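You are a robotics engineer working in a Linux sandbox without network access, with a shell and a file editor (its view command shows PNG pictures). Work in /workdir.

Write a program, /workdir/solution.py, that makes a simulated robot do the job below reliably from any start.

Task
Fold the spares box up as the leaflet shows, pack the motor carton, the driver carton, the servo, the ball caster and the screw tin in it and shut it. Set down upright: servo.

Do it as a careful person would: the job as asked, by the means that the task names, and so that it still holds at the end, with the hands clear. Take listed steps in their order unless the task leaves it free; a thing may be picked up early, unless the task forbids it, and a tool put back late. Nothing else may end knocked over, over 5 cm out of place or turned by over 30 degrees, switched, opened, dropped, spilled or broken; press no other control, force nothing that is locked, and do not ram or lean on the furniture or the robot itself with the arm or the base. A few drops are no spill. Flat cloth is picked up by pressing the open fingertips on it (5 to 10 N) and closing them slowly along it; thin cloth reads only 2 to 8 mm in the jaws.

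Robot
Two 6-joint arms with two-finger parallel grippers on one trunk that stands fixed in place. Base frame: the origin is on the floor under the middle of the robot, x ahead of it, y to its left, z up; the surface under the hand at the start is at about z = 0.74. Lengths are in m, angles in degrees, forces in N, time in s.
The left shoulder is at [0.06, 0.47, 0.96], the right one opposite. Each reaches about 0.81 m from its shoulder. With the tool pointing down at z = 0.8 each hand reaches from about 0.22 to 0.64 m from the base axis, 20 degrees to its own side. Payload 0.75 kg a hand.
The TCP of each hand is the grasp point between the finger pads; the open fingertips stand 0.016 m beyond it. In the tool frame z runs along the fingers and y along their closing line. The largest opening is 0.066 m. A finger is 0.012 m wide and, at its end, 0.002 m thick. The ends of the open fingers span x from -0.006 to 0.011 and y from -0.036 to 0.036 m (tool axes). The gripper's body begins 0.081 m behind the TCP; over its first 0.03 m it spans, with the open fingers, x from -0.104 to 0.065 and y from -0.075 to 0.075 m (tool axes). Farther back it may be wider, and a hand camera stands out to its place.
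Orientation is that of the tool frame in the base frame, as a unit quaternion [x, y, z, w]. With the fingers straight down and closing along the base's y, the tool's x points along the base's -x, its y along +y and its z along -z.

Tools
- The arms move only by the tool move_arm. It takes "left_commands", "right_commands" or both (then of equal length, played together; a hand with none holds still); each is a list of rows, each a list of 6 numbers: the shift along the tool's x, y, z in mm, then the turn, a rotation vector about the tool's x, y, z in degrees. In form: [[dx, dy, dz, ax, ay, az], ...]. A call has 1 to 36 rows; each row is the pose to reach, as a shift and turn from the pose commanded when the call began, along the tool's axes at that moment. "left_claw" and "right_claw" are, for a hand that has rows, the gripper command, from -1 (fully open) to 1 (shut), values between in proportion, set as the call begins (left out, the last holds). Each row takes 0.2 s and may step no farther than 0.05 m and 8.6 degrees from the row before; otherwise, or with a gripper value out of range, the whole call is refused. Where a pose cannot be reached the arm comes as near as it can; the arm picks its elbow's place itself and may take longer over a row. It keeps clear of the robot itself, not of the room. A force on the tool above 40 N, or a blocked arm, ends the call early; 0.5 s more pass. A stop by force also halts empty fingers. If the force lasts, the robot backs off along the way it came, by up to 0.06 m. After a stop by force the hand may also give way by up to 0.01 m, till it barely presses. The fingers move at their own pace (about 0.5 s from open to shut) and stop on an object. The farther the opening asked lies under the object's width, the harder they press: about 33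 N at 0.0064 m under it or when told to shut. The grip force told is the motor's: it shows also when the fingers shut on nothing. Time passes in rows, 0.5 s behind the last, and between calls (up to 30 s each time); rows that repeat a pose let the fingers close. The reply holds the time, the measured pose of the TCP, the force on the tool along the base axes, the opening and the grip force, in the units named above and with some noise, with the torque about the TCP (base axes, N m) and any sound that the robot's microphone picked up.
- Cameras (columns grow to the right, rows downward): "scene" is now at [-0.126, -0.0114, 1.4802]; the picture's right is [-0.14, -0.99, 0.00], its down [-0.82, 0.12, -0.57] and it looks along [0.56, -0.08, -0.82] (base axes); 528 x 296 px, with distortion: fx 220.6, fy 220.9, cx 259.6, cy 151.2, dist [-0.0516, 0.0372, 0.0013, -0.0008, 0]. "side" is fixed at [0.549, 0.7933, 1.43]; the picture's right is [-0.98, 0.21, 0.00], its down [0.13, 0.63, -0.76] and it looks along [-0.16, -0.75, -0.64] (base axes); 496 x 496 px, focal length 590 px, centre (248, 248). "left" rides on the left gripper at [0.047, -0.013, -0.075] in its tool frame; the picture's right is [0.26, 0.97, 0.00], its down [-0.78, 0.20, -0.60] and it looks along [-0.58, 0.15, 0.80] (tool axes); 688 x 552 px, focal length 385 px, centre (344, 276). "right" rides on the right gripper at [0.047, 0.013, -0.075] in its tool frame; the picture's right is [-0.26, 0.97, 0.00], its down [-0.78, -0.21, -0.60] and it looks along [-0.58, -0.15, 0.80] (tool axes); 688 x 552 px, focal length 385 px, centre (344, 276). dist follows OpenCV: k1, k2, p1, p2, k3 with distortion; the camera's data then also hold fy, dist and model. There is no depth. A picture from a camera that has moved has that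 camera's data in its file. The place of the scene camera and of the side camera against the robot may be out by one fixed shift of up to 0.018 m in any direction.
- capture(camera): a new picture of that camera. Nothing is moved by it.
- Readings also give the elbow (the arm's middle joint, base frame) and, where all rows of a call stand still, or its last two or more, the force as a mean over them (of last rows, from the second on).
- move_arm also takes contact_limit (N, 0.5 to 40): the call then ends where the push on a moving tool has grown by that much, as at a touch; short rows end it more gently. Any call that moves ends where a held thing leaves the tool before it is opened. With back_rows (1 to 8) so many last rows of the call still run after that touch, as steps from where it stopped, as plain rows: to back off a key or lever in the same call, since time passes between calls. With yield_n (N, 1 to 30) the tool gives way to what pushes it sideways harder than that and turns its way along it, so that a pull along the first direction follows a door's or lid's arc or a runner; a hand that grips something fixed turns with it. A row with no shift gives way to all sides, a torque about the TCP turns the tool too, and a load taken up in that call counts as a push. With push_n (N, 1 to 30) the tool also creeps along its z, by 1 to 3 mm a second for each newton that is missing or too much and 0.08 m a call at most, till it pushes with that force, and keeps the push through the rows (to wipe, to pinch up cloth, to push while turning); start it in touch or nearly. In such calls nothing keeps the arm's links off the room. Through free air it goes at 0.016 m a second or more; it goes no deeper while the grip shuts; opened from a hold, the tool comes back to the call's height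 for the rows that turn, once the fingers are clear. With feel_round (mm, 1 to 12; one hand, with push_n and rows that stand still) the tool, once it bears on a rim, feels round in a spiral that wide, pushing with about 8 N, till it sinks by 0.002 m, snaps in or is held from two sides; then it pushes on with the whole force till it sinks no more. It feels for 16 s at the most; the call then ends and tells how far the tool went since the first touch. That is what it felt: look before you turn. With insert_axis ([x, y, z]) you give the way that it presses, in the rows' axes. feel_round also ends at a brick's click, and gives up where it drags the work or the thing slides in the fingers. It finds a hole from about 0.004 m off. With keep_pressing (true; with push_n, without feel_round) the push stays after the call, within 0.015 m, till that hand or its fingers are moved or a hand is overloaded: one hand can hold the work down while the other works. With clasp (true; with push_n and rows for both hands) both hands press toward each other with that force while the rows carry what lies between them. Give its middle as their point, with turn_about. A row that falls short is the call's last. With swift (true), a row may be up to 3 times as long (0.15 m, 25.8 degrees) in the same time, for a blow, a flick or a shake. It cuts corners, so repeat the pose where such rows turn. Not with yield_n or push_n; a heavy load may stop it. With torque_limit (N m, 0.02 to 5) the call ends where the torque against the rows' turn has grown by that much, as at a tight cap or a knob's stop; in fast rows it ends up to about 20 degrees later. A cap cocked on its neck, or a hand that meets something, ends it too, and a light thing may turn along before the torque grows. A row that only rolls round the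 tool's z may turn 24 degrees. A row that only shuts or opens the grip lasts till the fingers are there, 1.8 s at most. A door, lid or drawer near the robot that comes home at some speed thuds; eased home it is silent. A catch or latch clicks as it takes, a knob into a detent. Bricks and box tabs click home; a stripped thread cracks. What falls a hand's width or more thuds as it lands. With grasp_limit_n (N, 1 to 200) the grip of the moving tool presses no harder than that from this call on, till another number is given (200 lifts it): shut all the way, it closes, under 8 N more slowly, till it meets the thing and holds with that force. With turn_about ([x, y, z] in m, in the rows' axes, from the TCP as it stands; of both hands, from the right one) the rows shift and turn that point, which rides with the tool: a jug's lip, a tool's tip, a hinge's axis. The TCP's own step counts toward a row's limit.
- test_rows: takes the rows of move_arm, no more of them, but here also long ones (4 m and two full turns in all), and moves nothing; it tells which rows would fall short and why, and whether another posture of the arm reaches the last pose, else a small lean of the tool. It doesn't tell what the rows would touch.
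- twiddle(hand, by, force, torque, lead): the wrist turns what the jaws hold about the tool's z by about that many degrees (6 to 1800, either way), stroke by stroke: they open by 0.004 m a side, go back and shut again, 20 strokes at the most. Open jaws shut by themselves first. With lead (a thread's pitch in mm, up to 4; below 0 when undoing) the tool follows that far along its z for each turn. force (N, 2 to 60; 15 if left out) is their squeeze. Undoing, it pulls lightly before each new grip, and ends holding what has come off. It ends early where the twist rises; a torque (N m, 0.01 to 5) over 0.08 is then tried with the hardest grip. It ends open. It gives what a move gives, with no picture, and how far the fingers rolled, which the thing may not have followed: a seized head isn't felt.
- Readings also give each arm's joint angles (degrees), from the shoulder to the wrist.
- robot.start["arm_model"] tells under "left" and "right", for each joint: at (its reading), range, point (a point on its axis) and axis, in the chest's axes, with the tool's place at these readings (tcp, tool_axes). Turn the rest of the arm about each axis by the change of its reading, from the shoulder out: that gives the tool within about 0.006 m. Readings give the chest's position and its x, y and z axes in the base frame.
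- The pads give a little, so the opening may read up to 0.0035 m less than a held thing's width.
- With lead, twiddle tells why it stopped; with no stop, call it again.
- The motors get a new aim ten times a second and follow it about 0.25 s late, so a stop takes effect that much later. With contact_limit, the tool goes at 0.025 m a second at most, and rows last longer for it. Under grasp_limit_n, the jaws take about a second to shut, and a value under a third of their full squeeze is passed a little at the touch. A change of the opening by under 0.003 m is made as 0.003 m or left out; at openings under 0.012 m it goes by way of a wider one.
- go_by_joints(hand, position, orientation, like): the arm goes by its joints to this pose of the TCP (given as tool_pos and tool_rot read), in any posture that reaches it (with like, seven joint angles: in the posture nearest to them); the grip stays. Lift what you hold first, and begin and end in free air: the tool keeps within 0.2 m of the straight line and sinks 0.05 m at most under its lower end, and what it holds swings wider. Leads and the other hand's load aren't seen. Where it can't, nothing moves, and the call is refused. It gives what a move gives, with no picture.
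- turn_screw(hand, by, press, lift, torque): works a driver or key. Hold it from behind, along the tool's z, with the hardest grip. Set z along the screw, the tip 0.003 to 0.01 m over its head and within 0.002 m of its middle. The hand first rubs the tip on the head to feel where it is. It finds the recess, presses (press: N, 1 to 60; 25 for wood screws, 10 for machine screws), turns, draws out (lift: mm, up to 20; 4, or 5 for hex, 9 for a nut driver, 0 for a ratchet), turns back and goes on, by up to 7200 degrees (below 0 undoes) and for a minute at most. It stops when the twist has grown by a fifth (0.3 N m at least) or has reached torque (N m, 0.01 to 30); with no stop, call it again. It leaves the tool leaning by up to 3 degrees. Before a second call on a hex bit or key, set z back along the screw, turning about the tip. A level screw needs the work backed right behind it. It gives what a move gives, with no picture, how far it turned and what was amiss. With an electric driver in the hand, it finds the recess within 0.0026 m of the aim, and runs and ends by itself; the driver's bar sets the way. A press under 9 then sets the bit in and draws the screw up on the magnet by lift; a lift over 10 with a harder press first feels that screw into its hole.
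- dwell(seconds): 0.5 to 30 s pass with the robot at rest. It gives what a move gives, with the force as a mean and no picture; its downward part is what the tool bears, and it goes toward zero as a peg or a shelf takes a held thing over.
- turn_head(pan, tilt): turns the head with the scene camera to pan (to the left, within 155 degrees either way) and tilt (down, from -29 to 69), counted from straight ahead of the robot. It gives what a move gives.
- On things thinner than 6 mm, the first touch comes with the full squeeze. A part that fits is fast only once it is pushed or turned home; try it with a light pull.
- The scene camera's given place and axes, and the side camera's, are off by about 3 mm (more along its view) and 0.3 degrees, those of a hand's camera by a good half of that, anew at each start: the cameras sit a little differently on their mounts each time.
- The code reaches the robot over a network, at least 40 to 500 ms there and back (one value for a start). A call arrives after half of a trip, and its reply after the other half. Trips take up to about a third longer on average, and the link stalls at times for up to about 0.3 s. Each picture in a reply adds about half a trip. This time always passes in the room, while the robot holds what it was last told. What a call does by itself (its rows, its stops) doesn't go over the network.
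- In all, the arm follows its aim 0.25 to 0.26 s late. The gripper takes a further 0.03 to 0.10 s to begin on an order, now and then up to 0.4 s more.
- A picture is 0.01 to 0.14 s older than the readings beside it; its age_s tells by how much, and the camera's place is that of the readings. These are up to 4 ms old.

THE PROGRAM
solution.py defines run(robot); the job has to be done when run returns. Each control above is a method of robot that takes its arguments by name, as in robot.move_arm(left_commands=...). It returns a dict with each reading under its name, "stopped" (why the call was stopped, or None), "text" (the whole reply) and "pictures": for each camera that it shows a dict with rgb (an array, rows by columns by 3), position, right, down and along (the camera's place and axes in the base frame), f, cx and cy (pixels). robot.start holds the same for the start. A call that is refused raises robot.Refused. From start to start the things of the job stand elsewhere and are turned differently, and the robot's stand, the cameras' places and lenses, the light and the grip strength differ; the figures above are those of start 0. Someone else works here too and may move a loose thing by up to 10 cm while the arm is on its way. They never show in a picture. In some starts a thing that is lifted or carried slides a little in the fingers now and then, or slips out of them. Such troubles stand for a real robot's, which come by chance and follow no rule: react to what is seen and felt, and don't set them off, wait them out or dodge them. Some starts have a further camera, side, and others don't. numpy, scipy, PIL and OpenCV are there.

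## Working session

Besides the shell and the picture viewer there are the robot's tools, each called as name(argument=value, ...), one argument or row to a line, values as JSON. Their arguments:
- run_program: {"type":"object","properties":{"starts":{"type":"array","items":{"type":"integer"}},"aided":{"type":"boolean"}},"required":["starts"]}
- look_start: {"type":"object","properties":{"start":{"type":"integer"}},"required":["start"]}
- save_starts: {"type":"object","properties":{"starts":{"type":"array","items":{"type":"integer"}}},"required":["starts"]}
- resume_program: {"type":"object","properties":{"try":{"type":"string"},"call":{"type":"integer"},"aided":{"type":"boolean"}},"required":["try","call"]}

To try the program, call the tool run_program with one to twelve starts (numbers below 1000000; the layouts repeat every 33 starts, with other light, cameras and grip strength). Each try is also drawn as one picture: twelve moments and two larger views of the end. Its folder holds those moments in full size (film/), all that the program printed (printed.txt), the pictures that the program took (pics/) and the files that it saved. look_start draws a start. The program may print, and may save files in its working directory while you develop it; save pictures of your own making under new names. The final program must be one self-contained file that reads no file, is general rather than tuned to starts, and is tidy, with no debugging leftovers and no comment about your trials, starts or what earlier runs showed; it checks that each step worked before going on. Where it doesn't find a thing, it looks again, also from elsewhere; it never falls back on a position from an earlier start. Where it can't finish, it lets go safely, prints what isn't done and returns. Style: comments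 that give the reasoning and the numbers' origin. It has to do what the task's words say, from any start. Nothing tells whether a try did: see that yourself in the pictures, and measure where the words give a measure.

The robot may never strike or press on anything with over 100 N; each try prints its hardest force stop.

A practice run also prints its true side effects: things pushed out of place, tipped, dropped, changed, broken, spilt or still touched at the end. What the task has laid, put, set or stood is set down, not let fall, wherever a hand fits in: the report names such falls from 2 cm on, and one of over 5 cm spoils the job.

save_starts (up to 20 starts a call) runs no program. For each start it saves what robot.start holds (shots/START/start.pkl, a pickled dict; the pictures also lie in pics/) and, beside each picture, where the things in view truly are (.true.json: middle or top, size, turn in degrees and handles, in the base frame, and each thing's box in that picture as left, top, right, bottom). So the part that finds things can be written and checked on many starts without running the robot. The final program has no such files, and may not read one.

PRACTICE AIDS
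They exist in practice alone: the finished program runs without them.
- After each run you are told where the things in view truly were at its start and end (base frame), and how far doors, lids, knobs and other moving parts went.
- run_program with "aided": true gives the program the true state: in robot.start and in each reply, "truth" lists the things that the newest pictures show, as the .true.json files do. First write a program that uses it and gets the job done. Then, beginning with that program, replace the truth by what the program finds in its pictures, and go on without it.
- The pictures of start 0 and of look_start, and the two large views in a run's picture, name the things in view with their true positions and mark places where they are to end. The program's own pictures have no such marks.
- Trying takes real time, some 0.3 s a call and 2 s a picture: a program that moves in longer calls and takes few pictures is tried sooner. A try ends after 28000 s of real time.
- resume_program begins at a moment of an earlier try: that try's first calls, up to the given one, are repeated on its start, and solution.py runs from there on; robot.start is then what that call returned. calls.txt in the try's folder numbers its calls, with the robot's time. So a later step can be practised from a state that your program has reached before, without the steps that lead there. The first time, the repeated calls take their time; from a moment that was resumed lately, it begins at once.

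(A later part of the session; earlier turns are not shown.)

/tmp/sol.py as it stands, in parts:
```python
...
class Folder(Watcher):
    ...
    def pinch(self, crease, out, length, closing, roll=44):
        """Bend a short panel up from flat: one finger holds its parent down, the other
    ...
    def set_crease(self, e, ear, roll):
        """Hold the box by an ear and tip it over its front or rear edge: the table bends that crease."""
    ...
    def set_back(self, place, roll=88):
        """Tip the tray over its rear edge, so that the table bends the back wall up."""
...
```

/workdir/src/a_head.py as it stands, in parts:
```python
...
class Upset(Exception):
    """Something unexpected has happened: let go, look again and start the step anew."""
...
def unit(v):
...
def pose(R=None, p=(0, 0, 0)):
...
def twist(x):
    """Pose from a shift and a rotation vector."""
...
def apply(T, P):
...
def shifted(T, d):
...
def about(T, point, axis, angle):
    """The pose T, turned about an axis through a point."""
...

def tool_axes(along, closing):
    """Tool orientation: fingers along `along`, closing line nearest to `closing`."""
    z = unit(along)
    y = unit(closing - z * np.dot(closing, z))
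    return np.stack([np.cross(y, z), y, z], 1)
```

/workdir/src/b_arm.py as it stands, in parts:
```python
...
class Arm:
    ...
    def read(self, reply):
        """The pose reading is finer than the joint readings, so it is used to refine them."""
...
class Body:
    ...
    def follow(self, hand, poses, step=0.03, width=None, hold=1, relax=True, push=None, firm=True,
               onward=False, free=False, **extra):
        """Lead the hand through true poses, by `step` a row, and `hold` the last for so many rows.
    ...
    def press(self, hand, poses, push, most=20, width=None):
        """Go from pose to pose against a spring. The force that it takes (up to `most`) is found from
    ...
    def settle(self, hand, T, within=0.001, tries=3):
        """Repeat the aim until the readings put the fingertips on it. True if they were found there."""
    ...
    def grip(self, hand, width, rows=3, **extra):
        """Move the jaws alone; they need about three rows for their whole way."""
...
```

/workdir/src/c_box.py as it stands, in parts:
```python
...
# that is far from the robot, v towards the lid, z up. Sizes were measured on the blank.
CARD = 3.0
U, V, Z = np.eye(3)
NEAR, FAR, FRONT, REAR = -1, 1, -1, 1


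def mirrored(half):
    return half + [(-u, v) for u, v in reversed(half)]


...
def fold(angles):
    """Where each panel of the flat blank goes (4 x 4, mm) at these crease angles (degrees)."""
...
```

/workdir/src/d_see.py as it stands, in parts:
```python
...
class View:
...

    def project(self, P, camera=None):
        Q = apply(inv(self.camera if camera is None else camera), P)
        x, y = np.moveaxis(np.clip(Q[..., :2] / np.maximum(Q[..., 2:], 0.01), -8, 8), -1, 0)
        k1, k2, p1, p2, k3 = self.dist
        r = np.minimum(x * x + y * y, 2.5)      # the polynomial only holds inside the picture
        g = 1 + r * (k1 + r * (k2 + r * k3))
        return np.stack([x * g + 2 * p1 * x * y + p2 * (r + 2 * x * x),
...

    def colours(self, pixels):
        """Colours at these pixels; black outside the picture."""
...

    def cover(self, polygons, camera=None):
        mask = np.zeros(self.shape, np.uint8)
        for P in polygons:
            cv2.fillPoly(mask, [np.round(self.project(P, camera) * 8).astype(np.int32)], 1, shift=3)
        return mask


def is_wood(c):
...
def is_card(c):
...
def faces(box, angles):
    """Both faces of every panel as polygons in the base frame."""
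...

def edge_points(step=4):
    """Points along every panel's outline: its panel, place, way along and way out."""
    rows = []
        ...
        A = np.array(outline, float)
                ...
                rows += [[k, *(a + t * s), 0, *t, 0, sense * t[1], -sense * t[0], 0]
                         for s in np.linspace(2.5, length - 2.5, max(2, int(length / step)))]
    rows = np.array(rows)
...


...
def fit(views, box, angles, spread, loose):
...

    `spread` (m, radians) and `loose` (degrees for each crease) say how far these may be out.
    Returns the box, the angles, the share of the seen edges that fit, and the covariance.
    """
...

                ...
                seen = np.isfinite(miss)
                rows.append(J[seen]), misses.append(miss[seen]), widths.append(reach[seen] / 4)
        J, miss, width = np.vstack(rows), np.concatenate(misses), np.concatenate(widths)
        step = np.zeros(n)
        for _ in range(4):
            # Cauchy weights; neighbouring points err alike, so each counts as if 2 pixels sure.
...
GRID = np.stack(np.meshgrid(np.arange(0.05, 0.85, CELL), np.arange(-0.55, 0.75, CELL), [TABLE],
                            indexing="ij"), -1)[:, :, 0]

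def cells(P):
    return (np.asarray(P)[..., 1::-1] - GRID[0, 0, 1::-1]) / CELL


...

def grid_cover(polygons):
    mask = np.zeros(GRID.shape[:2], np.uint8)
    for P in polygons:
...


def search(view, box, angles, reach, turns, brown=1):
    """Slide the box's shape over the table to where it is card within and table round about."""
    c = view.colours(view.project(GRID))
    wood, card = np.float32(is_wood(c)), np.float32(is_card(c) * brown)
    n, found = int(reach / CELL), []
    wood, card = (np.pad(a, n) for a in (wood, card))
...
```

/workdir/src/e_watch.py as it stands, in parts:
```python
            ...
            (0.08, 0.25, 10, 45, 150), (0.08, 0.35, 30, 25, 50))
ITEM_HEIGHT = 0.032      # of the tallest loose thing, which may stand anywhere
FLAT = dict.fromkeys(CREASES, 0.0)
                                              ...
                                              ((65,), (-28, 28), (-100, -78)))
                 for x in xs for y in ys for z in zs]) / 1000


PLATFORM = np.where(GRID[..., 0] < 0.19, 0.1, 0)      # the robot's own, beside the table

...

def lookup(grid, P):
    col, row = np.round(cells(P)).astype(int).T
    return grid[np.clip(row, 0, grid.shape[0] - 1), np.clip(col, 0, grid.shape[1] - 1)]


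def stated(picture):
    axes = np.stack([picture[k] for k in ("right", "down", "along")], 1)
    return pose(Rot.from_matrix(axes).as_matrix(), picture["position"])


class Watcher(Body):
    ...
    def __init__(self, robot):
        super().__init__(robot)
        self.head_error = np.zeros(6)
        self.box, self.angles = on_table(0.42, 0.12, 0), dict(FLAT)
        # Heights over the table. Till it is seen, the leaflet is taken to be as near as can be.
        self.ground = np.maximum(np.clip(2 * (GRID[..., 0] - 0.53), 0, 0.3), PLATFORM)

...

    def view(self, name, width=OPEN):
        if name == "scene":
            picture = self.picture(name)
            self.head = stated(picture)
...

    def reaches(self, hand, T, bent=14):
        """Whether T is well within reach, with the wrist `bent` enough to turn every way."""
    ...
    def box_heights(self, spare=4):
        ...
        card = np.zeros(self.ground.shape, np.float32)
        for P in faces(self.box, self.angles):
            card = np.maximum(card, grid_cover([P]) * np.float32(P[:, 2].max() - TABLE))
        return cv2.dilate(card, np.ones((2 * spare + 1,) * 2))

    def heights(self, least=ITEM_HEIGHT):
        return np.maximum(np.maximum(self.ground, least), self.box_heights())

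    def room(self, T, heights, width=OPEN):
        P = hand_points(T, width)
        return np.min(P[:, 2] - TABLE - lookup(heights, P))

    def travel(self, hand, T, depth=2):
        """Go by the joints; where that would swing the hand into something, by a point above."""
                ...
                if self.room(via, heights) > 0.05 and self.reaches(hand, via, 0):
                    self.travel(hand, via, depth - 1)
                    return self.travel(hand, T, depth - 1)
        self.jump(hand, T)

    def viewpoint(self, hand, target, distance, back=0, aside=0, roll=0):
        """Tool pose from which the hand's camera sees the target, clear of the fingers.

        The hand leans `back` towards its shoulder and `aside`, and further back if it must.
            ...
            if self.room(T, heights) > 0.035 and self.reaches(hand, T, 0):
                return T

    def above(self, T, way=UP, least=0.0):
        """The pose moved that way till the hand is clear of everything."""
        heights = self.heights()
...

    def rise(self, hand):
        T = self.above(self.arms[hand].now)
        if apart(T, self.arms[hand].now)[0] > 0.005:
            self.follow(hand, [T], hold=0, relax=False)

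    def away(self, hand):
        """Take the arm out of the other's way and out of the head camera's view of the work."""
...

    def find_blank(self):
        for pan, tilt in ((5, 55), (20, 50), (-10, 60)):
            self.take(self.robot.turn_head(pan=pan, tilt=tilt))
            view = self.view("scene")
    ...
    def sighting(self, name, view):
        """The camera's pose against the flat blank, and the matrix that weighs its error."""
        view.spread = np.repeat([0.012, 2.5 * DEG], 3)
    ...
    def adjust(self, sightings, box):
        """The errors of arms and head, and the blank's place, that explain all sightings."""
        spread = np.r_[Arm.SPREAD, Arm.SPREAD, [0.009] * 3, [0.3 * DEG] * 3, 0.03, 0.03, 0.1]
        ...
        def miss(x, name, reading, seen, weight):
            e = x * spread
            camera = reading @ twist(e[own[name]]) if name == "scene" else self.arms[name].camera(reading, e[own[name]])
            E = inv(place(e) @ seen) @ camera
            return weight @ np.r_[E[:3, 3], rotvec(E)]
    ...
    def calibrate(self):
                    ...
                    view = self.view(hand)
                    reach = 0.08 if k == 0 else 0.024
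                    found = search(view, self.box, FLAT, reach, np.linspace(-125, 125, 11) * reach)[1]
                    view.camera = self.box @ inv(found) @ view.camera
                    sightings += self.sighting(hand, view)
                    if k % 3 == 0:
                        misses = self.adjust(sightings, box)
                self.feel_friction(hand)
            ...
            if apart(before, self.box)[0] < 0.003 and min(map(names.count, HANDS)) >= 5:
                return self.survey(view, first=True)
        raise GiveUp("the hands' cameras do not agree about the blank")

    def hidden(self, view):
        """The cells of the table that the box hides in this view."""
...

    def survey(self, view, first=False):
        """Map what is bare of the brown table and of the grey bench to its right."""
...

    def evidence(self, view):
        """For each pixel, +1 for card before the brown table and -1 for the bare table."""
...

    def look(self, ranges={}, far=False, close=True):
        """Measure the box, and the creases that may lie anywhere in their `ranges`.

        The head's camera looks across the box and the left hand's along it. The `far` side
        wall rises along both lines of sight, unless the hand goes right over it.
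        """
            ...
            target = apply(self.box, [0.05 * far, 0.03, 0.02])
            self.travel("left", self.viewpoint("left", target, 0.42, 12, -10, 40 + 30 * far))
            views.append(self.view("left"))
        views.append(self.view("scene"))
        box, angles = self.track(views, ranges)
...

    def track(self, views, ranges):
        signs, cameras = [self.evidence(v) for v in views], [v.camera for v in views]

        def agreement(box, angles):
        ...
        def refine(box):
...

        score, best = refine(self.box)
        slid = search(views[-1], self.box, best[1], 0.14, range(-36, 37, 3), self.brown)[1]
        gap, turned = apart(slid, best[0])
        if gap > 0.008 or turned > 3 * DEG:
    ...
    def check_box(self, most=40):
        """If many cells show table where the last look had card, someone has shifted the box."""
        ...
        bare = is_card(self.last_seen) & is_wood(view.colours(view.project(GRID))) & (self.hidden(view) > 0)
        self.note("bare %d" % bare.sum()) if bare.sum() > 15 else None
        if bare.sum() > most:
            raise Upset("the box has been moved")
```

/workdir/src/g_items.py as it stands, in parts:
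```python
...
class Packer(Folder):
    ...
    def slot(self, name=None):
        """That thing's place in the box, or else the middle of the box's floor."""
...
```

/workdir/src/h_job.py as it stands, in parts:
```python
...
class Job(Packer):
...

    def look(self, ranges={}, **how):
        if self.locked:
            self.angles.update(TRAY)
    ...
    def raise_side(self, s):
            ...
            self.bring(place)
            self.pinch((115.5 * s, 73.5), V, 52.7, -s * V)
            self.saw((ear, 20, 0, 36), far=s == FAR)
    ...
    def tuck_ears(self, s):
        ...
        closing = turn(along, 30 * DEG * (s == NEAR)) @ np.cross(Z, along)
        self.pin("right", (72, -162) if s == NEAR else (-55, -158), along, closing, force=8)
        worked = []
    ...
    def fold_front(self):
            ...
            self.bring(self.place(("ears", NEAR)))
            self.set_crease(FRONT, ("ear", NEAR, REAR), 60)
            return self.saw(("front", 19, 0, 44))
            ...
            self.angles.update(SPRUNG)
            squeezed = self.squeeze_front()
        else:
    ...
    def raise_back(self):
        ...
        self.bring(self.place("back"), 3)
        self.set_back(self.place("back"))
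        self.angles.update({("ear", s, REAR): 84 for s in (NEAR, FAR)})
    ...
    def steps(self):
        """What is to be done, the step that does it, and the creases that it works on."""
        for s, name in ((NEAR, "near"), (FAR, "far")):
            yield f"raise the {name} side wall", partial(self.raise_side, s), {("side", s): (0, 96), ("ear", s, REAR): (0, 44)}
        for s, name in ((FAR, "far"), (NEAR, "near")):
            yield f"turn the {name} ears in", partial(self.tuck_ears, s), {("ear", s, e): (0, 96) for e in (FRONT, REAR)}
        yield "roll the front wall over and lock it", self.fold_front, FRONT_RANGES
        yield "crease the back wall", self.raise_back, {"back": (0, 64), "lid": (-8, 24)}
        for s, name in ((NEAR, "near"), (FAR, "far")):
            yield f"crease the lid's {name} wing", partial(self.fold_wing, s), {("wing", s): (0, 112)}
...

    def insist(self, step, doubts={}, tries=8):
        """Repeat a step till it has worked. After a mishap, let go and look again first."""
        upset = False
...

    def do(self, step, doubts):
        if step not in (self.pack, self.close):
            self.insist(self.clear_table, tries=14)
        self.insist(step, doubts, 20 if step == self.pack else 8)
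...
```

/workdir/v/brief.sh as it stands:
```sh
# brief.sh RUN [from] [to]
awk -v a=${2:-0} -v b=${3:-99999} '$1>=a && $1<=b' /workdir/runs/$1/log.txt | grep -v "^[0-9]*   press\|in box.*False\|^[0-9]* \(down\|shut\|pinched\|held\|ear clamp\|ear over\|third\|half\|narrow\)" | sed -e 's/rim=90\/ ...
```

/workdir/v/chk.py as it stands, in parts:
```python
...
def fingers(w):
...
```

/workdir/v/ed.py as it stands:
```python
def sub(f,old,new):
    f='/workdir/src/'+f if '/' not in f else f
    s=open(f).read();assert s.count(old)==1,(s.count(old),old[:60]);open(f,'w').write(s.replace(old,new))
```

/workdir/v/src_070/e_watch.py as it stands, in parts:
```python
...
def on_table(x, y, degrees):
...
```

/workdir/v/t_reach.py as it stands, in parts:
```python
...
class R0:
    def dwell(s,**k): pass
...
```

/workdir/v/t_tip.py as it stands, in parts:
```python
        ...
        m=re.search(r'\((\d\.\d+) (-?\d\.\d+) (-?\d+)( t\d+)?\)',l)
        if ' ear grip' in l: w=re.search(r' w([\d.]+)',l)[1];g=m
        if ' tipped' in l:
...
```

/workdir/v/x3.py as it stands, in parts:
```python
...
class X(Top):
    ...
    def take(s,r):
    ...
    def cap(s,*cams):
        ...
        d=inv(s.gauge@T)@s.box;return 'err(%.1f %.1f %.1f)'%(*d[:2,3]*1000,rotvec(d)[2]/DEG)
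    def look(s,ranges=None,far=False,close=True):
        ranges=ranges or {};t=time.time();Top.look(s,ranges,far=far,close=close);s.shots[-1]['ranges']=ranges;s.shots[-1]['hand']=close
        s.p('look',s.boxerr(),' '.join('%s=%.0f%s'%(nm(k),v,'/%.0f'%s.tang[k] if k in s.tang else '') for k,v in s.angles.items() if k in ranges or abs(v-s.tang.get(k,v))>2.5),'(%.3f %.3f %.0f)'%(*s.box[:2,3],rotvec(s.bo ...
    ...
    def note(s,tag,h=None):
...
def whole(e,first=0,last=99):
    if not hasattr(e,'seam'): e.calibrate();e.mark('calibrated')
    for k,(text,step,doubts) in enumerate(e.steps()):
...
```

```bash
cd /workdir/v; cat > ../src/f_fold.py <<'EOF'


# ---------------------------------------------------------------- folding

# The points below are the blank's own (see blank), moved by the few millimetres that a fingertip
# needs. Only the pads' flat faces stick to card, so panels are clamped and turned where possible.
SOAK = 20               # s: a crease that is held bent so long stays some 8 degrees farther over


def lean(du=0.0, dv=0.0):
    """Direction of the fingers when the hand leans over towards +u and +v (degrees)."""
    return -unit([np.tan(du * DEG), np.tan(dv * DEG), 1])


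def rest(bent):
    """Angle to which a crease springs back after it was bent that far (measured on this card)."""
    return 0.55 * bent - 4


def fingertip(side, width):
    """End of one finger's pad in the tool frame."""
    return TIP + (0, side * width / 2, 0)


class Folder(Watcher):
    """The moves that turn the blank into a box. self.box is its pose, self.angles its creases."""

    def at(self, p, along, closing, tip=TIP):
        """Tool pose that puts `tip` on the point p (mm); all directions in the box frame."""
        R = self.box[:3, :3] @ tool_axes(along, closing)
        return pose(R, apply(self.box, np.divide(p, 1000)) - R @ tip)

    def where(self, hand, tip=TIP):
        """Where that point of the hand is in the box frame (mm)."""
        return apply(inv(self.box) @ self.arms[hand].now, tip) * 1000

    def spot(self, panel, point):
        """Where a point of the flat blank is now."""
        return apply(fold(self.angles)[panel], point)

    def come(self, hand, T, width, way=UP, check=True):
        """Cross over above everything, see that the box is still there, and come straight to T.

        There is no need to `check` while the other hand holds the box.
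        """
        self.rise(hand)
        self.travel(hand, self.above(T, way, 0.04))
        if check:
            self.check_box()
        self.follow(hand, [T], width=width, free=True, grasp_limit_n=FULL)
        if check:
            self.check_box()

    def pin(self, hand, point, along, closing):
        """Hold the card down on the table with the shut fingers."""
        self.come(hand, self.at([*point, 14], along, closing), 0)
        self.follow(hand, [self.at([*point, 6], along, closing)], push=-UP * 8)

    def carry(self, hand, place):
        """Slide the box, which that hand holds, to a place (x, y, turn)."""
        goal = on_table(*place)
        T = goal @ inv(self.box) @ self.arms[hand].goal
        self.follow(hand, [T], step=0.02)
        self.settle(hand, T)
        self.box = goal

    def roll(self, hand, crease, axis, angle, count, step=0.004, push=None):
        """Turn the hand, from its last aim and in `count` stages, about a crease that lies on the table."""
        T, point = self.arms[hand].goal, apply(self.box, np.r_[crease, CARD / 2] / 1000)
        poses = [about(T, point, self.box[:3, :3] @ axis, a) for a in np.linspace(0, angle, count + 1)[1:]]
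        self.follow(hand, poses, step=step, push=push, onward=True)

    def soak(self, seconds=SOAK):
        self.take(self.robot.dwell(seconds=seconds))

    def drag(self, places):
        """Press the open fingertips on the flat blank's middle and lead it through these poses."""
        hand, arm, push = "left", self.arms["left"], -UP * 7
        out = apply(self.box, [0, 0.035, 0]) - arm.shoulder
        out = self.box[:3, :3].T @ unit(out * (1, 1, 0))
        middle = [0, 35 if self.angles["side", FAR] < 45 else 15, CARD]
        for back in (0, 15, 30, 45):
            T = self.at(middle, np.tan(back * DEG) * out - Z, np.cross(Z, out))
            poses = [B @ inv(self.box) @ T for B in places]
            if all(self.reaches(hand, shifted(P, UP * 0.04)) for P in [T, *poses]):
                break
        self.come(hand, shifted(T, UP * 0.01), OPEN)
        self.follow(hand, [T], step=0.004, push=push)
        self.follow(hand, poses, step=0.015, push=push, hold=2, onward=True)
        short = (poses[-1] - arm.now)[:3, 3] * (1, 1, 0)        # the table's friction holds it back
        self.follow(hand, [shifted(poses[-1], np.clip(short, -0.015, 0.015))], push=push, onward=True)
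        self.box = places[-1]

    def haul(self, place):
        """Take a standing side wall between the pads, which squares the box to them, and slide it.

        False if no wall stands yet, or no hand reaches it.
        """
        goal = on_table(*place)
        for hand, s, tilt in product(HANDS, (FAR, NEAR), (0, 30, 55)):
            wall = fold({("side", s): max(self.angles["side", s], 78)})["side", s]
            side = self.arms[hand].side
            T = self.at(apply(wall, [112 * s, 20 * side, CARD / 2]),
                        -s * wall[:3, 0] - np.tan(tilt * DEG) * side * V, side * -s * wall[:3, 2])
            if self.angles["side", s] > 65 and all(self.reaches(hand, B @ inv(self.box) @ shifted(T, UP * z))
                                                   for B in (self.box, goal) for z in (0, 0.06)):
                self.come(hand, T, 0.05)
                self.grip(hand, 0, rows=4)
                self.carry(hand, place)
                self.grip(hand, 0.024)
                return True
        return False

    # -------- side walls and ears

    def raise_ear(self, s):
        """Bend the rear ear up from flat, so that there is something to take hold of.

        One finger holds the side wall down, the other presses on the ear's edge, and the hand rolls
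        about the first. At 8 N the pad takes the edge along to 44 degrees without buckling the card.
        """
        hand, arm, side = "left", self.arms["left"], -s
        slant = 2.8 / 62.7      # the outer finger reaches down beside the card
        T = self.at([115.5 * s, 65.5, CARD], -Z - slant * V, side * V, fingertip(-side, OPEN))
        self.come(hand, shifted(T, UP * 0.011), OPEN)
        self.settle(hand, shifted(T, UP * 0.007))
        self.follow(hand, [T], step=0.004, push=-UP * 4)
        self.grip(hand, 0, rows=6, grasp_limit_n=5)
        self.note("shut %s %s" % (self.where(hand, fingertip(-side, arm.width)).round(1), self.where(hand, fingertip(side, arm.width)).round(1)))
        self.follow(hand, [T], step=0.004, push=-UP * 14)
        self.grip(hand, 0, grasp_limit_n=8)
        pivot = apply(arm.now, fingertip(-side, arm.width))
        turns = [about(arm.now, pivot, self.box[:3, 0], a) for a in np.r_[np.arange(1, 8), np.linspace(8, 44, 8)]]
        self.follow(hand, turns, step=0.004, push=-UP * 14)
        self.note("pinched", hand)
        self.follow(hand, [shifted(arm.now, UP * 0.004)], hold=0)
        self.follow(hand, [shifted(arm.now, UP * 0.008)], width=OPEN, grasp_limit_n=FULL)
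        self.rise(hand)

    def tip_side(self, s):
        """Take the raised rear ear by its edges and tip the side wall up with it. Returns where it should rest."""
        hand, arm, start = "left", self.arms["left"], self.angles["side", s]
        middle = self.spot(("ear", s, REAR), [115.5 * s, 98.5, CARD / 2])
        T = self.at([*middle[:2], 4.5], -Z, U)
        self.come(hand, shifted(T, UP * 0.011), 0.058)
        self.settle(hand, T)
        # A wall that is already partly up may stand up between the closing jaws. They stop
        # short of clamping it, which would swing the whole blank round by the ear's angle.
        self.grip(hand, 0.013, rows=4)
        self.note("ear grip", hand)
        start, roll = (start, 54) if arm.width > 0.025 else (70, 40)     # until the hand's body nears the table
        self.roll(hand, (91.5 * s, 0), -s * V, roll, 9, push=-UP * 3)
        self.soak(SOAK if start > 10 else 1)
        self.note("tipped", hand)
        # It is led back to where it rests; all the way if the wall has got between the jaws.
        back = min(0.45 * (start + roll) + 3, roll) if arm.width > 0.02 else roll
        self.roll(hand, (91.5 * s, 0), s * V, back, 4, step=0.008)
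        self.grip(hand, 0.056)
        self.follow(hand, [shifted(arm.now, -arm.now[:3, 2] * 0.06)])
        return rest(start + roll)

    def crease_side(self, s, place):
        """Close the jaws on the side wall, which stands it up, and lay it over 47 degrees beyond that."""
        hand = "left"
        edge = self.spot(("side", s), [137.5 * s, 0, 0])[0]
        middle = s * max(91.5, abs(edge) + 7 - 33)      # the outer finger comes down 7 mm beside its edge
        T = self.at([middle, 0, CARD], -Z, U)
        self.come(hand, shifted(T, UP * 0.011), OPEN)
        self.follow(hand, [T], step=0.004, push=-UP * 3)
        self.grip(hand, 0, rows=5)
        self.note("clamped", hand)
        self.carry(hand, place)
        self.roll(hand, (middle, 0), -s * V, 47, 9, push=-UP * 5)
        self.note("over", hand)
        self.soak(30)
        self.roll(hand, (middle, 0), s * V, 50, 7, step=0.008)
        self.grip(hand, 0.04)
        self.rise(hand)

    def hold_ear(self, s, e, side, angle):
        """Tool pose with that ear between the pads; the wrist has the ear's whole turn before it."""
        frame = fold({("side", s): side, ("ear", s, e): angle})["ear", s, e]
        return self.at(apply(frame, [117.5 * s, 111.5 * e, CARD / 2]), -s * frame[:3, 0], -e * frame[:3, 2])

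    def crease_ear(self, s, e):
        """Clamp the ear of a standing side wall and turn it in with the wrist, to 142 degrees, from
        where it springs back to 80. True if it has stayed between the pads."""
        hand, side, start = "left", max(self.angles["side", s], 78), self.angles["ear", s, e]
        self.come(hand, self.hold_ear(s, e, side, start), 0.05, check=False)
        self.grip(hand, 0, rows=4)
        self.note("ear clamp", hand)
        if self.arms[hand].width < 0.001:
            self.rise(hand)
            return False
        # The wall is stood upright on the way, or the ear's lower edge would run into the floor.
        self.follow(hand, [self.hold_ear(s, e, np.interp(a, [start, start + 40], [side, 87]), a)
                           for a in np.linspace(start, 142, 22)], step=0.008)
        held = self.arms[hand].width > 0.001
        self.soak()
        self.note("ear over", hand)
        self.follow(hand, [self.hold_ear(s, e, np.interp(a, [80, 142], [side, 87]), a)
                           for a in np.linspace(142, 80, 9)], step=0.01)
        self.grip(hand, 0.024)
        self.rise(hand)
        return held

    # -------- front wall

    def tip_front(self):
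        """Hold the box by an ear and tip it over its front edge: the table bends the front wall up."""
        hand, ear = "left", ("ear", NEAR, REAR)
        self.come(hand, self.hold_ear(NEAR, REAR, self.angles["side", NEAR], self.angles[ear]), 0.04)
        self.grip(hand, 0)
        self.follow(hand, [self.hold_ear(NEAR, REAR, 88, 90)], step=0.005)
        self.roll(hand, (0, -76.5), U, 60, 11, step=0.015)
        self.soak()
        self.note("tipped", hand)
        self.roll(hand, (0, -76.5), -U, 60, 11, step=0.02)
        self.grip(hand, 0.024)
        self.rise(hand)

    def hold_side(self, place):
        """Take the near side wall and keep it upright, as a stop for the front wall, and the box down."""
        wall = fold({("side", NEAR): 88.5})["side", NEAR]

        def grasp(out=0):
            return self.at(apply(wall, [-106, 28, CARD / 2 - out]), wall[:3, 0] - 0.5 * V, wall[:3, 2])

        self.come("left", grasp(4), 0.036)
        self.grip("left", 0)
        self.box = on_table(*place)
        self.follow("left", [grasp()], step=0.01)
        self.settle("left", grasp())
        self.follow("left", [grasp()], push=-UP * 7)

    def roll_front(self):
        """The upper finger turns the inner wall over while the lower one backs the front wall.

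        Each stage gives the angles of front wall, rim and inner wall, and the hand's tilt. Of three
        creases in a row, the one with the longest lever gives first, so the front wall leads.
        """
        hand = "right"
        start = [self.angles[n] for n in ("front", "rim", "inner")]

        def upper(angles, tilt, width, reach=35, back=0):
            """The upper fingertip on the inner wall (43.2 mm wide), `reach` mm from its crease."""
            edge = apply(fold(dict(zip(("front", "rim", "inner"), angles)))["inner"], [-20, -171.7, 0])
            slope = max(110 - tilt, sum(angles))
            reach = np.interp(sum(angles), [50, 90], [28, reach])
            tip = edge + (43.2 - reach) * np.array([0, np.cos(slope * DEG), -np.sin(slope * DEG)]) - back * V
            return self.at(tip, lean(0, -tilt), V, fingertip(1, width))

        def ahead(*stages):
            """A wall that has sprung back from an earlier attempt is past the first stages."""
            return [upper(*stage) for stage in stages if sum(stage[0]) > sum(start) + 4]

        # The jaws open only when the wall is high enough for the lower finger to clear the table.
        if sum(start) < 66:
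            self.come(hand, upper(start, 38, 0, back=14), 0, check=False)
            self.follow(hand, [upper(start, 38, 0), *ahead(((35, 7, 6), 38, 0)), upper((50, 11, 9), 38, 0)], step=0.008)
            self.note("third", hand)
            self.follow(hand, [upper((50, 11, 9), 38, 0.044)], hold=2, relax=False, onward=True)
            self.follow(hand, ahead(((58, 15, 12), 38, 0.044), ((65, 20, 15), 38, 0.044)),
                        step=0.008, width=0.044, onward=True)
        else:
            self.come(hand, upper(start, 38, 0.044, back=14), 0.044, check=False)
            self.follow(hand, [upper(start, 38, 0.044)], step=0.008)
        self.note("half", hand)
        push = self.press(hand, ahead(*[(angles, tilt, 0.044) for angles, tilt in (
            ((71, 24, 19), 40), ((77, 28, 23), 42), ((81, 33, 27), 44), ((84, 37, 30), 44), ((86, 42, 36), 34),
            ((87, 48, 42), 25), ((88, 52, 46), 21), ((88, 56, 50), 19))]), self.box[:3, :3] @ (0, 2, -1))
        push = self.press(hand, [upper(angles, 16, 0.034, reach) for angles, reach in (
            ((88, 60, 54), 28), ((88, 66, 60), 30), ((88, 72, 66), 32))], push, width=0.034)
        self.press(hand, [upper((88, 72, 66), tilt, 0.034, 32) for tilt in (8, 0)], push)

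    def squeeze_front(self):
        """Reach down past the inner wall's edge, where the lever is longest, and shut the jaws.

        If they stall, the hand pulls as well. True once the wall is as thin as it should be.
        """
        hand = "right"
        for pull in (0, 6, 12):
            self.press(hand, [self.at([-20, -63, z], -Z, V) for z in (18, 12, 7, 5)], (0, 0, -3), width=0.033)
            self.note("narrow", hand)
            self.follow(hand, [self.at([-20, -73, 5], -Z, V)] * 3, width=0, hold=3,
                        push=self.box[:3, :3] @ (0, -pull, -3), firm=False, onward=True)
            self.note("squeezed", hand)
            if self.arms[hand].width < FRONT_WALL:
                return True
        return False

    def lock_tabs(self):
        """The squeezed wall has its tabs over the slots. Rolling the hand inwards shears it: the
        inner pad takes the inner half down, and the tabs click in at about 10 degrees."""
        hand = "right"
        # The arm is nearly stretched, so the wrist stays where it is and the box slides instead.
        poses = [self.at([-20, -73 - WRIST * 1000 * a * DEG, 10], lean(0, a), V) for a in range(0, 17, 4)]
        if self.where(hand)[2] < 7:     # on the floor, the inner finger could not sink
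            self.grip(hand, 0.013)
            self.follow(hand, poses[:1])
            self.grip(hand, 0)
        self.grip("left", 0.024)
        self.away("left")
        for _ in range(3):
            self.grip(hand, 0, grasp_limit_n=FULL)
            self.follow(hand, poses, step=0.008, hold=2, push=-UP * 4, firm=False, onward=True)
            self.note("slid", hand)
            self.grip(hand, 0, grasp_limit_n=5)     # on the way back the pads have to slide
            self.follow(hand, poses[::-1], step=0.015, push=-UP * 2, firm=False, onward=True)
            if self.locked:
                break

    def leave_front(self):
        """A wall that springs open between the pads would be lifted along, so they open wide."""
        self.follow("right", [self.arms["right"].now], width=OPEN, hold=4, grasp_limit_n=FULL)
        self.away("right")

    @property
    def locked(self):
        """Each of the front wall's two tabs clicks as it goes into its slot."""
        return self.clicks >= 2

    def take_front(self, hand, u=0, height=22):
        """Clamp the standing front wall from above. True if it is as thin as it should be."""
        self.come(hand, self.at([u, -73, height], -Z, V), 0.03)
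        self.grip(hand, 0)
        return 2 * CARD / 1000 < self.arms[hand].width < FRONT_WALL

    # -------- the lid's creases

    def tip_back(self, place):
        """Tip the empty tray over its rear edge, so that the table bends the back wall up."""
        hand = "left"
        self.take_front(hand)
        self.carry(hand, place)
        self.roll(hand, (0, 76.5), -U, 88, 15, step=0.02)
        self.soak()
        self.note("tipped", hand)
        self.roll(hand, (0, 76.5), U, 88, 15, step=0.025)
        self.grip(hand, 0.04)
        self.rise(hand)

    def hold_wing(self, s, angle, off=0.0):
        """Tool pose with that wing between the pads, or `off` it; 25 degrees askew, to clear the lid."""
        frame = fold({**self.angles, ("wing", s): angle})["wing", s]
        along = -frame[:3, :3] @ (np.cos(25 * DEG) * V + np.sin(25 * DEG) * s * U)
        return self.at(apply(frame, [114 * s, 230, CARD / 2]) - off * along, along, s * frame[:3, 2])

    def crease_wing(self, s):
        """Clamp the wing from the lid's free end and turn it in to 150 degrees, so that it rests at 87
        and will pass inside the side wall. True if it has stayed between the pads."""
        hand, start = "left", max(self.angles["wing", s], 15 * s)
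        T = self.hold_wing(s, start)
        self.come(hand, T, 0.056, way=-T[:3, 2], check=False)
        self.grip(hand, 0)
        self.note("wing clamp", hand)
        self.follow(hand, [self.hold_wing(s, a) for a in np.linspace(start, 150, 24)], step=0.008)
        self.note("wing over", hand)
        held = self.arms[hand].width > 0.001
        self.soak()
        self.follow(hand, [self.hold_wing(s, a) for a in np.linspace(150, 88, 10)], step=0.01)
        self.grip(hand, 0.024)
        self.follow(hand, [self.hold_wing(s, 88, 70)])
        return held

    def hold_flap(self, back, angle, off=0.0):
        frame = fold({"back": back, "flap": angle})["flap"]
        return self.at(apply(frame, [0, 285 + off, CARD / 2]), -frame[:3, 1], -frame[:3, 2])

    def crease_flap(self):
        """Clamp the flap from its free edge and turn it over the lid, but only so far that it rests at
        62 degrees: the lid has no catch, and is held shut by the flap's spring against the front wall."""
        hand, back = "left", self.angles["back"] + 0.75 * self.angles["lid"]
        T = self.hold_flap(back, 10)
        self.come(hand, T, 0.056, way=-T[:3, 2], check=False)
        self.grip(hand, 0)
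        self.note("flap clamp", hand)
        if self.arms[hand].width < 0.001:
            raise Upset("the flap is not between the fingers")
        self.follow(hand, [self.hold_flap(back, a) for a in np.linspace(10, 106, 24)], step=0.02)
        self.note("flap over", hand)
        # Folded over the lid, the flap hardly shows against it; the jaws tell that it has come along.
        self.angles["flap"] = 62 if self.arms[hand].width > 0.001 else 20
        self.soak()
        self.follow(hand, [self.hold_flap(back, a) for a in np.linspace(106, 62, 8)], step=0.02)
        self.grip(hand, 0.024)
        self.follow(hand, [self.hold_flap(back, 62, 60)])

    # -------- shutting the lid

    def behind_lid(self, back, lid, off=0.0):
        """The shut fingers against the lid; close to its hinge if that is already creased."""
        frame = fold({"back": back, "lid": lid})["lid"]
        pitch = np.interp(back + lid, [35, 100], [5, 35]) * DEG
        reach = np.interp(lid, [15, 40], [np.interp(back + lid, [50, 100], [232, 205]), 138])
        return self.at(apply(frame, [0, reach, -off]), [0, -np.cos(pitch), -np.sin(pitch)], -Z)

    def span(self, point, lid, way, width):
        """One fingertip on a point, and the other on the lid, that `way` along it from there."""
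        frame = fold({"back": 90, "lid": lid})["lid"]
        _, v, z = apply(inv(frame), point)
        closing = way * unit(point - apply(frame, [0, v + way * np.sqrt((1000 * width) ** 2 - z ** 2), 0]))
        return self.at(point, np.cross(closing, U), closing, fingertip(way, width))

    def over_hinge(self, lid, off=0.0):
        return self.span(np.array([0, 78.5 + off, 36]), lid, 1, 0.06)

    def over_flap(self, lid, flap):
        return self.span(apply(fold({"back": 90, "lid": lid, "flap": flap})["flap"], [0, 286, 0]), lid, -1, 0.047)

    def before_front(self, off=0.0, height=24):
        return self.at([0, -78.5 - off, height], lean(0, -45), -U)

    def on_lid(self, height):
        return self.at([0, -22, height], lean(0, -5), V, fingertip(1, OPEN))

    def lift_lid(self):
        """With the right hand holding the front wall, the left one pushes the back wall upright."""
        back, lid = self.angles["back"], self.angles["lid"]
        T = self.behind_lid(back, lid, 12)
        self.rise("left")
        self.travel("left", shifted(T, UP * 0.05 - T[:3, 2] * 0.1))
        self.follow("left", [shifted(T, -T[:3, 2] * 0.07), T], width=0, free=True)
        self.follow("left", [self.behind_lid(b, np.interp(b, [back, back + 25], [lid, max(lid, 12)]))
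                             for b in np.linspace(back, 90, 10)], step=0.015)
        self.note("up", "left")

    def lower_lid(self):
        """The left hand, astride the hinge, bends the lid over while the right one stops the box."""
        self.grip("right", 0.024)
        self.follow("right", [shifted(self.arms["right"].now, UP * 0.05)], hold=0)
        self.follow("right", [self.before_front(45, 75), self.before_front(25)], width=0.06)
        self.follow("right", [self.before_front(4)], step=0.006)
        self.settle("right", self.before_front(3))
        self.note("stop", "right")
        T, start = self.arms["left"].goal, np.clip(self.angles["lid"], 20, 50)
        self.follow("left", [shifted(T, T[:3, 1] * 0.03)], step=0.01, width=0.06)
        self.follow("left", [self.over_hinge(a, np.interp(a, [15, 50], [12, 0])) for a in np.linspace(start, 54, 8)],
                    step=0.006, onward=True)
        self.press("left", [self.over_hinge(a) for a in (58, 60)], self.box[:3, :3] @ (0, -1, -2), most=10)
        self.note("lid 60", "left")

    def tuck_flap(self):
        """The right hand, astride the lid's front edge, bends the flap in and leads it down."""
        hand, T = "right", self.over_flap(66, 62)
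        self.follow(hand, [self.before_front(45, 60), self.at([0, -125, 140], -Z, V), shifted(T, UP * 0.055)],
                    width=0.047)
        self.follow(hand, [T], step=0.008)
        self.note("taken", hand)
        self.cap("side")
        # The left hand leans out of the way and only backs the back wall from here on.
        self.follow("left", [self.at([0, 78.5, 36], lean(0, 60), V, fingertip(1, 0.06))], step=0.01)
        self.note("backing", "left")
        push = (0, 0, -2)
        # The flap's edge passes the rim at 75 degrees. If it lands on it, it is bent in further.
        for flap in (114, 124):
            push = self.press(hand, [self.over_flap(68, flap - a) for a in (34, 18, 6, 0)], push)
            self.cap("side")
            poses = [self.over_flap(a, flap) for a in (71, 74, 77, 79, 79)]
            self.press(hand, poses, push)
            self.cap("side")
            self.note("entered", hand)
            if apply(self.arms[hand].now, TIP)[2] - apply(poses[-1], TIP)[2] < 0.004:
                break
        # The front finger has to come above the rim before the jaws open, or it would drag the box.
        self.follow(hand, [self.at([0, -22, 68], lean(0, 3), V, fingertip(1, 0.047))], step=0.008, onward=True)

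    def press_home(self):
        """Press the lid down with one finger. True if that gets down to the walls' height of 48 mm."""
        hand = "right"
        self.press(hand, [self.on_lid(z) for z in (68, 57, 50, 47, 47)], (0, 0, -3), most=14, width=OPEN)
        self.note("home", hand)
        height = self.where(hand, fingertip(1, OPEN))[2]
        self.follow(hand, [self.on_lid(90)], step=0.012)
        return height < 54

    def seat_rim(self):
        """Gripping shears the front wall by the play of its tabs; a press on its top levels it."""
        hand, T = "right", self.at([0, -71, 48], lean(0, -5), -U)
        self.come(hand, shifted(T, UP * 0.012), OPEN, check=False)
        self.follow(hand, [shifted(T, UP * 0.001)], step=0.004)
        self.follow(hand, [T], hold=4, push=-UP * 15)
        self.note("seated", hand)
EOF
cat > e.py <<'EOF'
from ed import sub
f='c_box.py'
sub(f,'''CARD = 3.0
''','''CARD = 3.0
FRONT_WALL = 0.0115     # m: the rolled front wall is three layers of card, and has some play
''')
sub(f,'''def mirrored(half):
''','''def mirrored(half):
    """A whole outline from its half on the far side."""
''')
f='d_see.py'
sub(f,'''    def project(self, P, camera=None):
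''','''    def project(self, P, camera=None):
        """Pixels of points in the base frame, with OpenCV's distortion."""
''')
sub(f,'''    def cover(self, polygons, camera=None):
        mask''','''    def cover(self, polygons):
        """Mask of the pixels that these polygons cover."""
        mask''')
sub(f,'''self.project(P, camera) * 8''','''self.project(P) * 8''')
sub(f,'''def edge_points(step=4):
    """Points along every panel's outline: its panel, place, way along and way out."""''','''def edge_points():
    """A point every 4 mm along each panel's outline: its panel, place, way along and way out."""''')
sub(f,'''int(length / step)''','''int(length / 4)''')
sub(f,'''    Returns the box, the angles, the share of the seen edges that fit, and the covariance.''',
'''    Edges are sought in a band that narrows from round to round. Returns the box, the angles,
    the number of edge points that fit, and the covariance.''')
sub(f,'''                rows.append(J[seen]), misses.append(miss[seen]), widths.append(reach[seen] / 4)
''','''                rows.append(J[seen])
                misses.append(miss[seen])
                widths.append(reach[seen] / 4)
''')
sub(f,'''def cells(P):
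''','''def cells(P):
    """Column and row of points in the grid."""
''')
sub(f,'''def grid_cover(polygons):
''','''def lookup(grid, P):
    """The values of the cells under these points."""
    col, row = np.round(cells(P)).astype(int).T
    return grid[np.clip(row, 0, grid.shape[0] - 1), np.clip(col, 0, grid.shape[1] - 1)]


def grid_cover(polygons):
    """Mask of the cells under these polygons."""
''')
sub(f,'''    """Slide the box's shape over the table to where it is card within and table round about."""''',
'''    """Slide the box's shape over the table to where it is card within and table round about.

    Returns the score (up to 1) and the pose.
    """''')
f='e_watch.py'
sub(f,'''def lookup(grid, P):
    col, row = np.round(cells(P)).astype(int).T
    return grid[np.clip(row, 0, grid.shape[0] - 1), np.clip(col, 0, grid.shape[1] - 1)]


''','')
sub(f,'''                 for x in xs for y in ys for z in zs]) / 1000


PLATFORM''','''                 for x in xs for y in ys for z in zs]) / 1000
PLATFORM''')
sub(f,'''ITEM_HEIGHT = 0.032      #''','''ITEM_HEIGHT = 0.032     #''')
sub(f,'''def stated(picture):
''','''def stated(picture):
    """The camera's pose as the picture gives it."""
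''')
sub(f,'''        self.head_error = np.zeros(6)
        self.box, self.angles = on_table(0.42, 0.12, 0), dict(FLAT)
''','''        self.head, self.head_error = None, np.zeros(6)      # the scene camera's stated pose, and its error
        self.box, self.angles = None, dict(FLAT)
        self.edge = self.seam = None    # x of the table's near edge; y where it meets the grey bench
        self.plain = self.brown = None  # the cells that are bare, and those of the brown table
        self.last_seen = None           # the cells' colours at the last look
''')
sub(f,'''    def view(self, name, width=OPEN):
''','''    def view(self, name, width=OPEN):
        """A new picture with its camera's true pose; a hand's own fingers are blacked out."""
''')
sub(f,'''        for P in faces(self.box, self.angles):
            card = np.max''','''        for P in faces(self.box, self.angles) if self.box is not None else []:
            card = np.max''')
sub(f,'''    def heights(self, least=ITEM_HEIGHT):
''','''    def heights(self, least=ITEM_HEIGHT):
        """How high anything may stand over each cell."""
''')
sub(f,'''    def room(self, T, heights, width=OPEN):
''','''    def room(self, T, heights, width=OPEN):
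        """By how much the hand at T clears these heights."""
''')
sub(f,'''                    self.travel(hand, via, depth - 1)
                    return self.travel(hand, T, depth - 1)
''','''                    self.travel(hand, via, depth - 1)
                    self.travel(hand, T, depth - 1)
                    return
''')
sub(f,'''        """Tool pose from which the hand's camera sees the target, clear of the fingers.
''','''        """Tool pose from which the hand's camera sees the target, clear of the fingers; or None.
''')
sub(f,'''                return T

''','''                return T
        return None

''')
sub(f,'''    def rise(self, hand):
''','''    def rise(self, hand):
        """Lift the hand clear of everything."""
''')
sub(f,'''    def find_blank(self):
''','''    def find_blank(self):
        """Search all that the arms can reach, with the head in several directions. Returns the view."""
''')
sub(f,'''        """The camera's pose against the flat blank, and the matrix that weighs its error."""''',
'''        """The camera's pose against the flat blank and the matrix that weighs its error, if enough shows."""''')
sub(f,'''        """The errors of arms and head, and the blank's place, that explain all sightings."""''',
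'''        """Find the errors of arms and head, and the blank's place, that explain all sightings
        (Gauss-Newton). Returns each sighting's miss, in units of its own spread."""''')
sub(f,'''            camera = reading @ twist(e[own[name]]) if name == "scene" else self.arms[name].camera(reading, e[own[name]])
''','''            errors = e[own[name]]
            camera = reading @ twist(errors) if name == "scene" else self.arms[name].camera(reading, errors)
''')
sub(f,'''                    reach = 0.08 if k == 0 else 0.024
''','''                    reach = 0.08 if k == 0 else 0.024       # the first view takes out most of the error
''')
sub(f,'''                    if k % 3 == 0:
                        misses = self.adjust(sightings, box)''','''                    if k % 3 == 0:
                        self.adjust(sightings, box)''')
sub(f,'''                return self.survey(view, first=True)
''','''                self.map_fixtures(view)
                return
''')
s=open('/workdir/src/'+f).read()
a=s.index("    def survey(self");b=s.index("    def evidence(self")
s=s[:a]+'''    def survey(self, view):
        """Map what is bare of the brown table and of the grey bench to its right. Returns the first."""
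        c, x = view.colours(view.project(GRID)), GRID[..., 0]
        under_box = cv2.dilate(self.hidden(view), np.ones((5, 5))) > 0
        wood = (is_wood(c) & (c[..., 1] > 0.7) | under_box) & (x > 0.24)
        rows = (x[:, 0] > 0.27) & (x[:, 0] < 0.78)
        seam = int(np.argmax(wood[rows].mean(0) > 0.4))
        shade = np.log(c / np.median(c[rows, max(seam - 10, 0):max(seam - 2, 1)], (0, 1)))
        bench = (np.ptp(shade, axis=2) < 0.1) & (abs(shade[..., 1]) < 0.2)
        wood[:, :seam] = bench[:, seam:] = False
        self.seam, self.plain = GRID[0, seam, 1], wood | bench
        self.plain[:, seam - 2:seam + 2] = self.plain[:, seam - 3, None] & self.plain[:, seam + 2, None]
        return wood

    def map_fixtures(self, view):
        """Map what stays where it is: the table's edge, the leaflets and what is on the bench."""
        c, x, y = view.colours(view.project(GRID)), GRID[..., 0], GRID[..., 1]
        wood = self.survey(view)
        self.edge = x[np.argmax(wood[:, y[0] >= self.seam].mean(1) > 0.3), 0]
        # The leaflets face the robot and lean back by 29 degrees, so they rise with the distance.
        white = cv2.morphologyEx(np.uint8(is_card(c) & ~self.plain & (x > 0.5)), cv2.MORPH_CLOSE, np.ones((5, 1)))
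        sheets = cv2.morphologyEx(white, cv2.MORPH_OPEN, np.ones((25, 25)))
        foot = np.float32(np.where(sheets.any(0), x[sheets.argmax(0), 0], 9))[None]
        foot[foot > cv2.erode(foot, np.ones((1, 25))) + 0.014] = 9     # slanting edges are only perspective
        rise = np.clip(1.9 * (x + 0.008 - cv2.erode(foot, np.ones((1, 3)))), 0, 0.3)
        # Farther on the bench stand someone else's things, which are all kept clear of.
        self.ground = np.maximum(np.where(y < self.seam - 0.18, np.maximum(self.ground, 0.05), rise), PLATFORM)
        # Only where the table is known to be brown does white mean card.
        table = cv2.morphologyEx(np.uint8(wood), cv2.MORPH_CLOSE, np.ones((21, 21)))
        self.brown = cv2.erode(table, np.ones((3, 3))) * (rise == 0)
        self.last_seen = c

'''+s[b:]
open('/workdir/src/'+f,'w').write(s)
sub(f,'''    def look(self, ranges={}, far=False, close=True):''','''    def look(self, ranges, far=False, close=True):''')
sub(f,'''        The head's camera looks across the box and the left hand's along it. The `far` side
        wall rises along both lines of sight, unless the hand goes right over it.''','''        The head's camera looks across the box, and the left hand's, from `close` by, along it. The
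        `far` side wall rises along both lines of sight, unless the hand goes right over it.''')
sub(f,'''            self.travel("left", self.viewpoint("left", target, 0.42, 12, -10, 40 + 30 * far))
            views.append(self.view("left"))
''','''            T = self.viewpoint("left", target, 0.42, 12, -10, 40 + 30 * far)
            if T is not None:
                self.travel("left", T)
                views.append(self.view("left"))
''')
sub(f,'''    def track(self, views, ranges):
''','''    def track(self, views, ranges):
        """The box's pose and crease angles that agree best with the views."""
''')
sub(f,'''        score, best = refine(self.box)
''','''        score, best = refine(self.box)
        # Someone may have moved the box, or it may have slid under the hand.
''')
sub(f,'''        self.note("bare %d" % bare.sum()) if bare.sum() > 15 else None
''','''        self.note("bare %d" % bare.sum()) if bare.sum() > 15 else None
''')
f='h_job.py'
sub(f,'''            self.pinch((115.5 * s, 73.5), V, 52.7, -s * V)''','''            self.raise_ear(s)''')
sub(f,'''along, closing, force=8)''','''along, closing)''')
sub(f,'''self.set_crease(FRONT, ("ear", NEAR, REAR), 60)''','''self.tip_front()''')
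sub(f,'''self.set_back(''','''self.tip_back(''')
sub(f,'''    def look(self, ranges={}, **how):
''','''    def look(self, ranges, **how):
        """Once the tabs are in their slots, the tray's creases cannot move any more."""
''')
sub(f,'''        for s, name in ((NEAR, "near"), (FAR, "far")):
            yield f"raise the {name} side wall", partial(self.raise_side, s), {("side", s): (0, 96), ("ear", s, REAR): (0, 44)}
        for s, name in ((FAR, "far"), (NEAR, "near")):
            yield f"turn the {name} ears in", partial(self.tuck_ears, s), {("ear", s, e): (0, 96) for e in (FRONT, REAR)}
''','''        for s, name in ((NEAR, "near"), (FAR, "far")):
            creases = {("side", s): (0, 96), ("ear", s, REAR): (0, 44)}
            yield f"raise the {name} side wall", partial(self.raise_side, s), creases
        for s, name in ((FAR, "far"), (NEAR, "near")):
            creases = {("ear", s, e): (0, 96) for e in (FRONT, REAR)}
            yield f"turn the {name} ears in", partial(self.tuck_ears, s), creases
''')
sub(f,'''    def insist(self, step, doubts={}, tries=8):
        """Repeat a step till it has worked. After a mishap, let go and look again first."""''',
'''    def insist(self, step, doubts, tries):
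        """Repeat a step till it has worked. After a mishap, let go and look at the `doubts` first."""''')
sub(f,'''    def do(self, step, doubts):
''','''    def do(self, step, doubts):
        """Someone may have put a thing in the way, so the table is looked over before each fold."""
''')
sub(f,'''self.insist(self.clear_table, tries=14)''','''self.insist(self.clear_table, {}, 14)''')
s=open('x3.py').read()
s=s.replace("def look(s,ranges=None,far=False,close=True):\n        ranges=ranges or {};","def look(s,ranges,far=False,close=True):\n        ")
s=s.replace("if not hasattr(e,'seam'):","if getattr(e,'seam',None) is None:")
open('x3.py','w').write(s)
EOF
python e.py; git diff --no-index --stat src_070 ../src 2>/dev/null | tail -12; grep -n "def pinch" -A26 src_070/f_fold.py | head -30
```

```text
73:    def pinch(self, crease, out, length, closing, roll=44):
74-        """Bend a short panel up from flat: one finger holds its parent down, the other
75-        presses on its edge, and the hand rolls about the first."""
76-        hand = "left"
77-        arm, side = self.arms[hand], np.sign(closing @ out)
78-        width = min(OPEN, (length + 13) / 1000)
79-        slant = 2.8 / (length + 10)     # the outer finger reaches down beside the card
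80-        inside = np.r_[crease, CARD] - 8 * out
81-        T = self.at(inside, -Z - slant * out, closing, fingertip(-side, width))
82-        self.come(hand, shifted(T, UP * 0.011), width)
83-        self.settle(hand, shifted(T, UP * 0.007))
84-        self.follow({hand: [T]}, step=0.004, push={hand: -UP * 4})
85-        self.note("down %s %s" % (self.where(hand, fingertip(-side, width)).round(1), self.where(hand, fingertip(side, width)).round(1)))
86-        self.grip(hand, 0, rows=6, grasp_limit_n=5)
87-        self.note("shut %s %s" % (self.where(hand, fingertip(-side, arm.width)).round(1), self.where(hand, fingertip(side, arm.width)).round(1)))
88-        self.follow({hand: [T]}, step=0.004, push={hand: -UP * 14})
89-        self.grip(hand, 0, grasp_limit_n=8)
90-        pivot, axis = apply(arm.now, fingertip(-side, arm.width)), self.box[:3, :3] @ np.cross(out, Z)
91-        turns = [about(arm.now, pivot, axis, a) for a in np.r_[np.arange(1, 8), np.linspace(8, roll, 8)]]
92-        self.follow({hand: turns}, step=0.004, push={hand: -UP * 14})
93-        self.note("pinched", hand)
94-        self.follow({hand: [shifted(arm.now, UP * 0.004)]}, hold=0)
95-        self.follow({hand: [shifted(arm.now, UP * 0.008)]}, claws={hand: OPEN}, grasp_limit_n=200)
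96-        self.rise(hand)
97-
98-    def roll(self, hand, crease, axis, angles, step=0.004, **extra):
99-        """Turn the hand, from its last aim, about a crease that lies on the table."""
```

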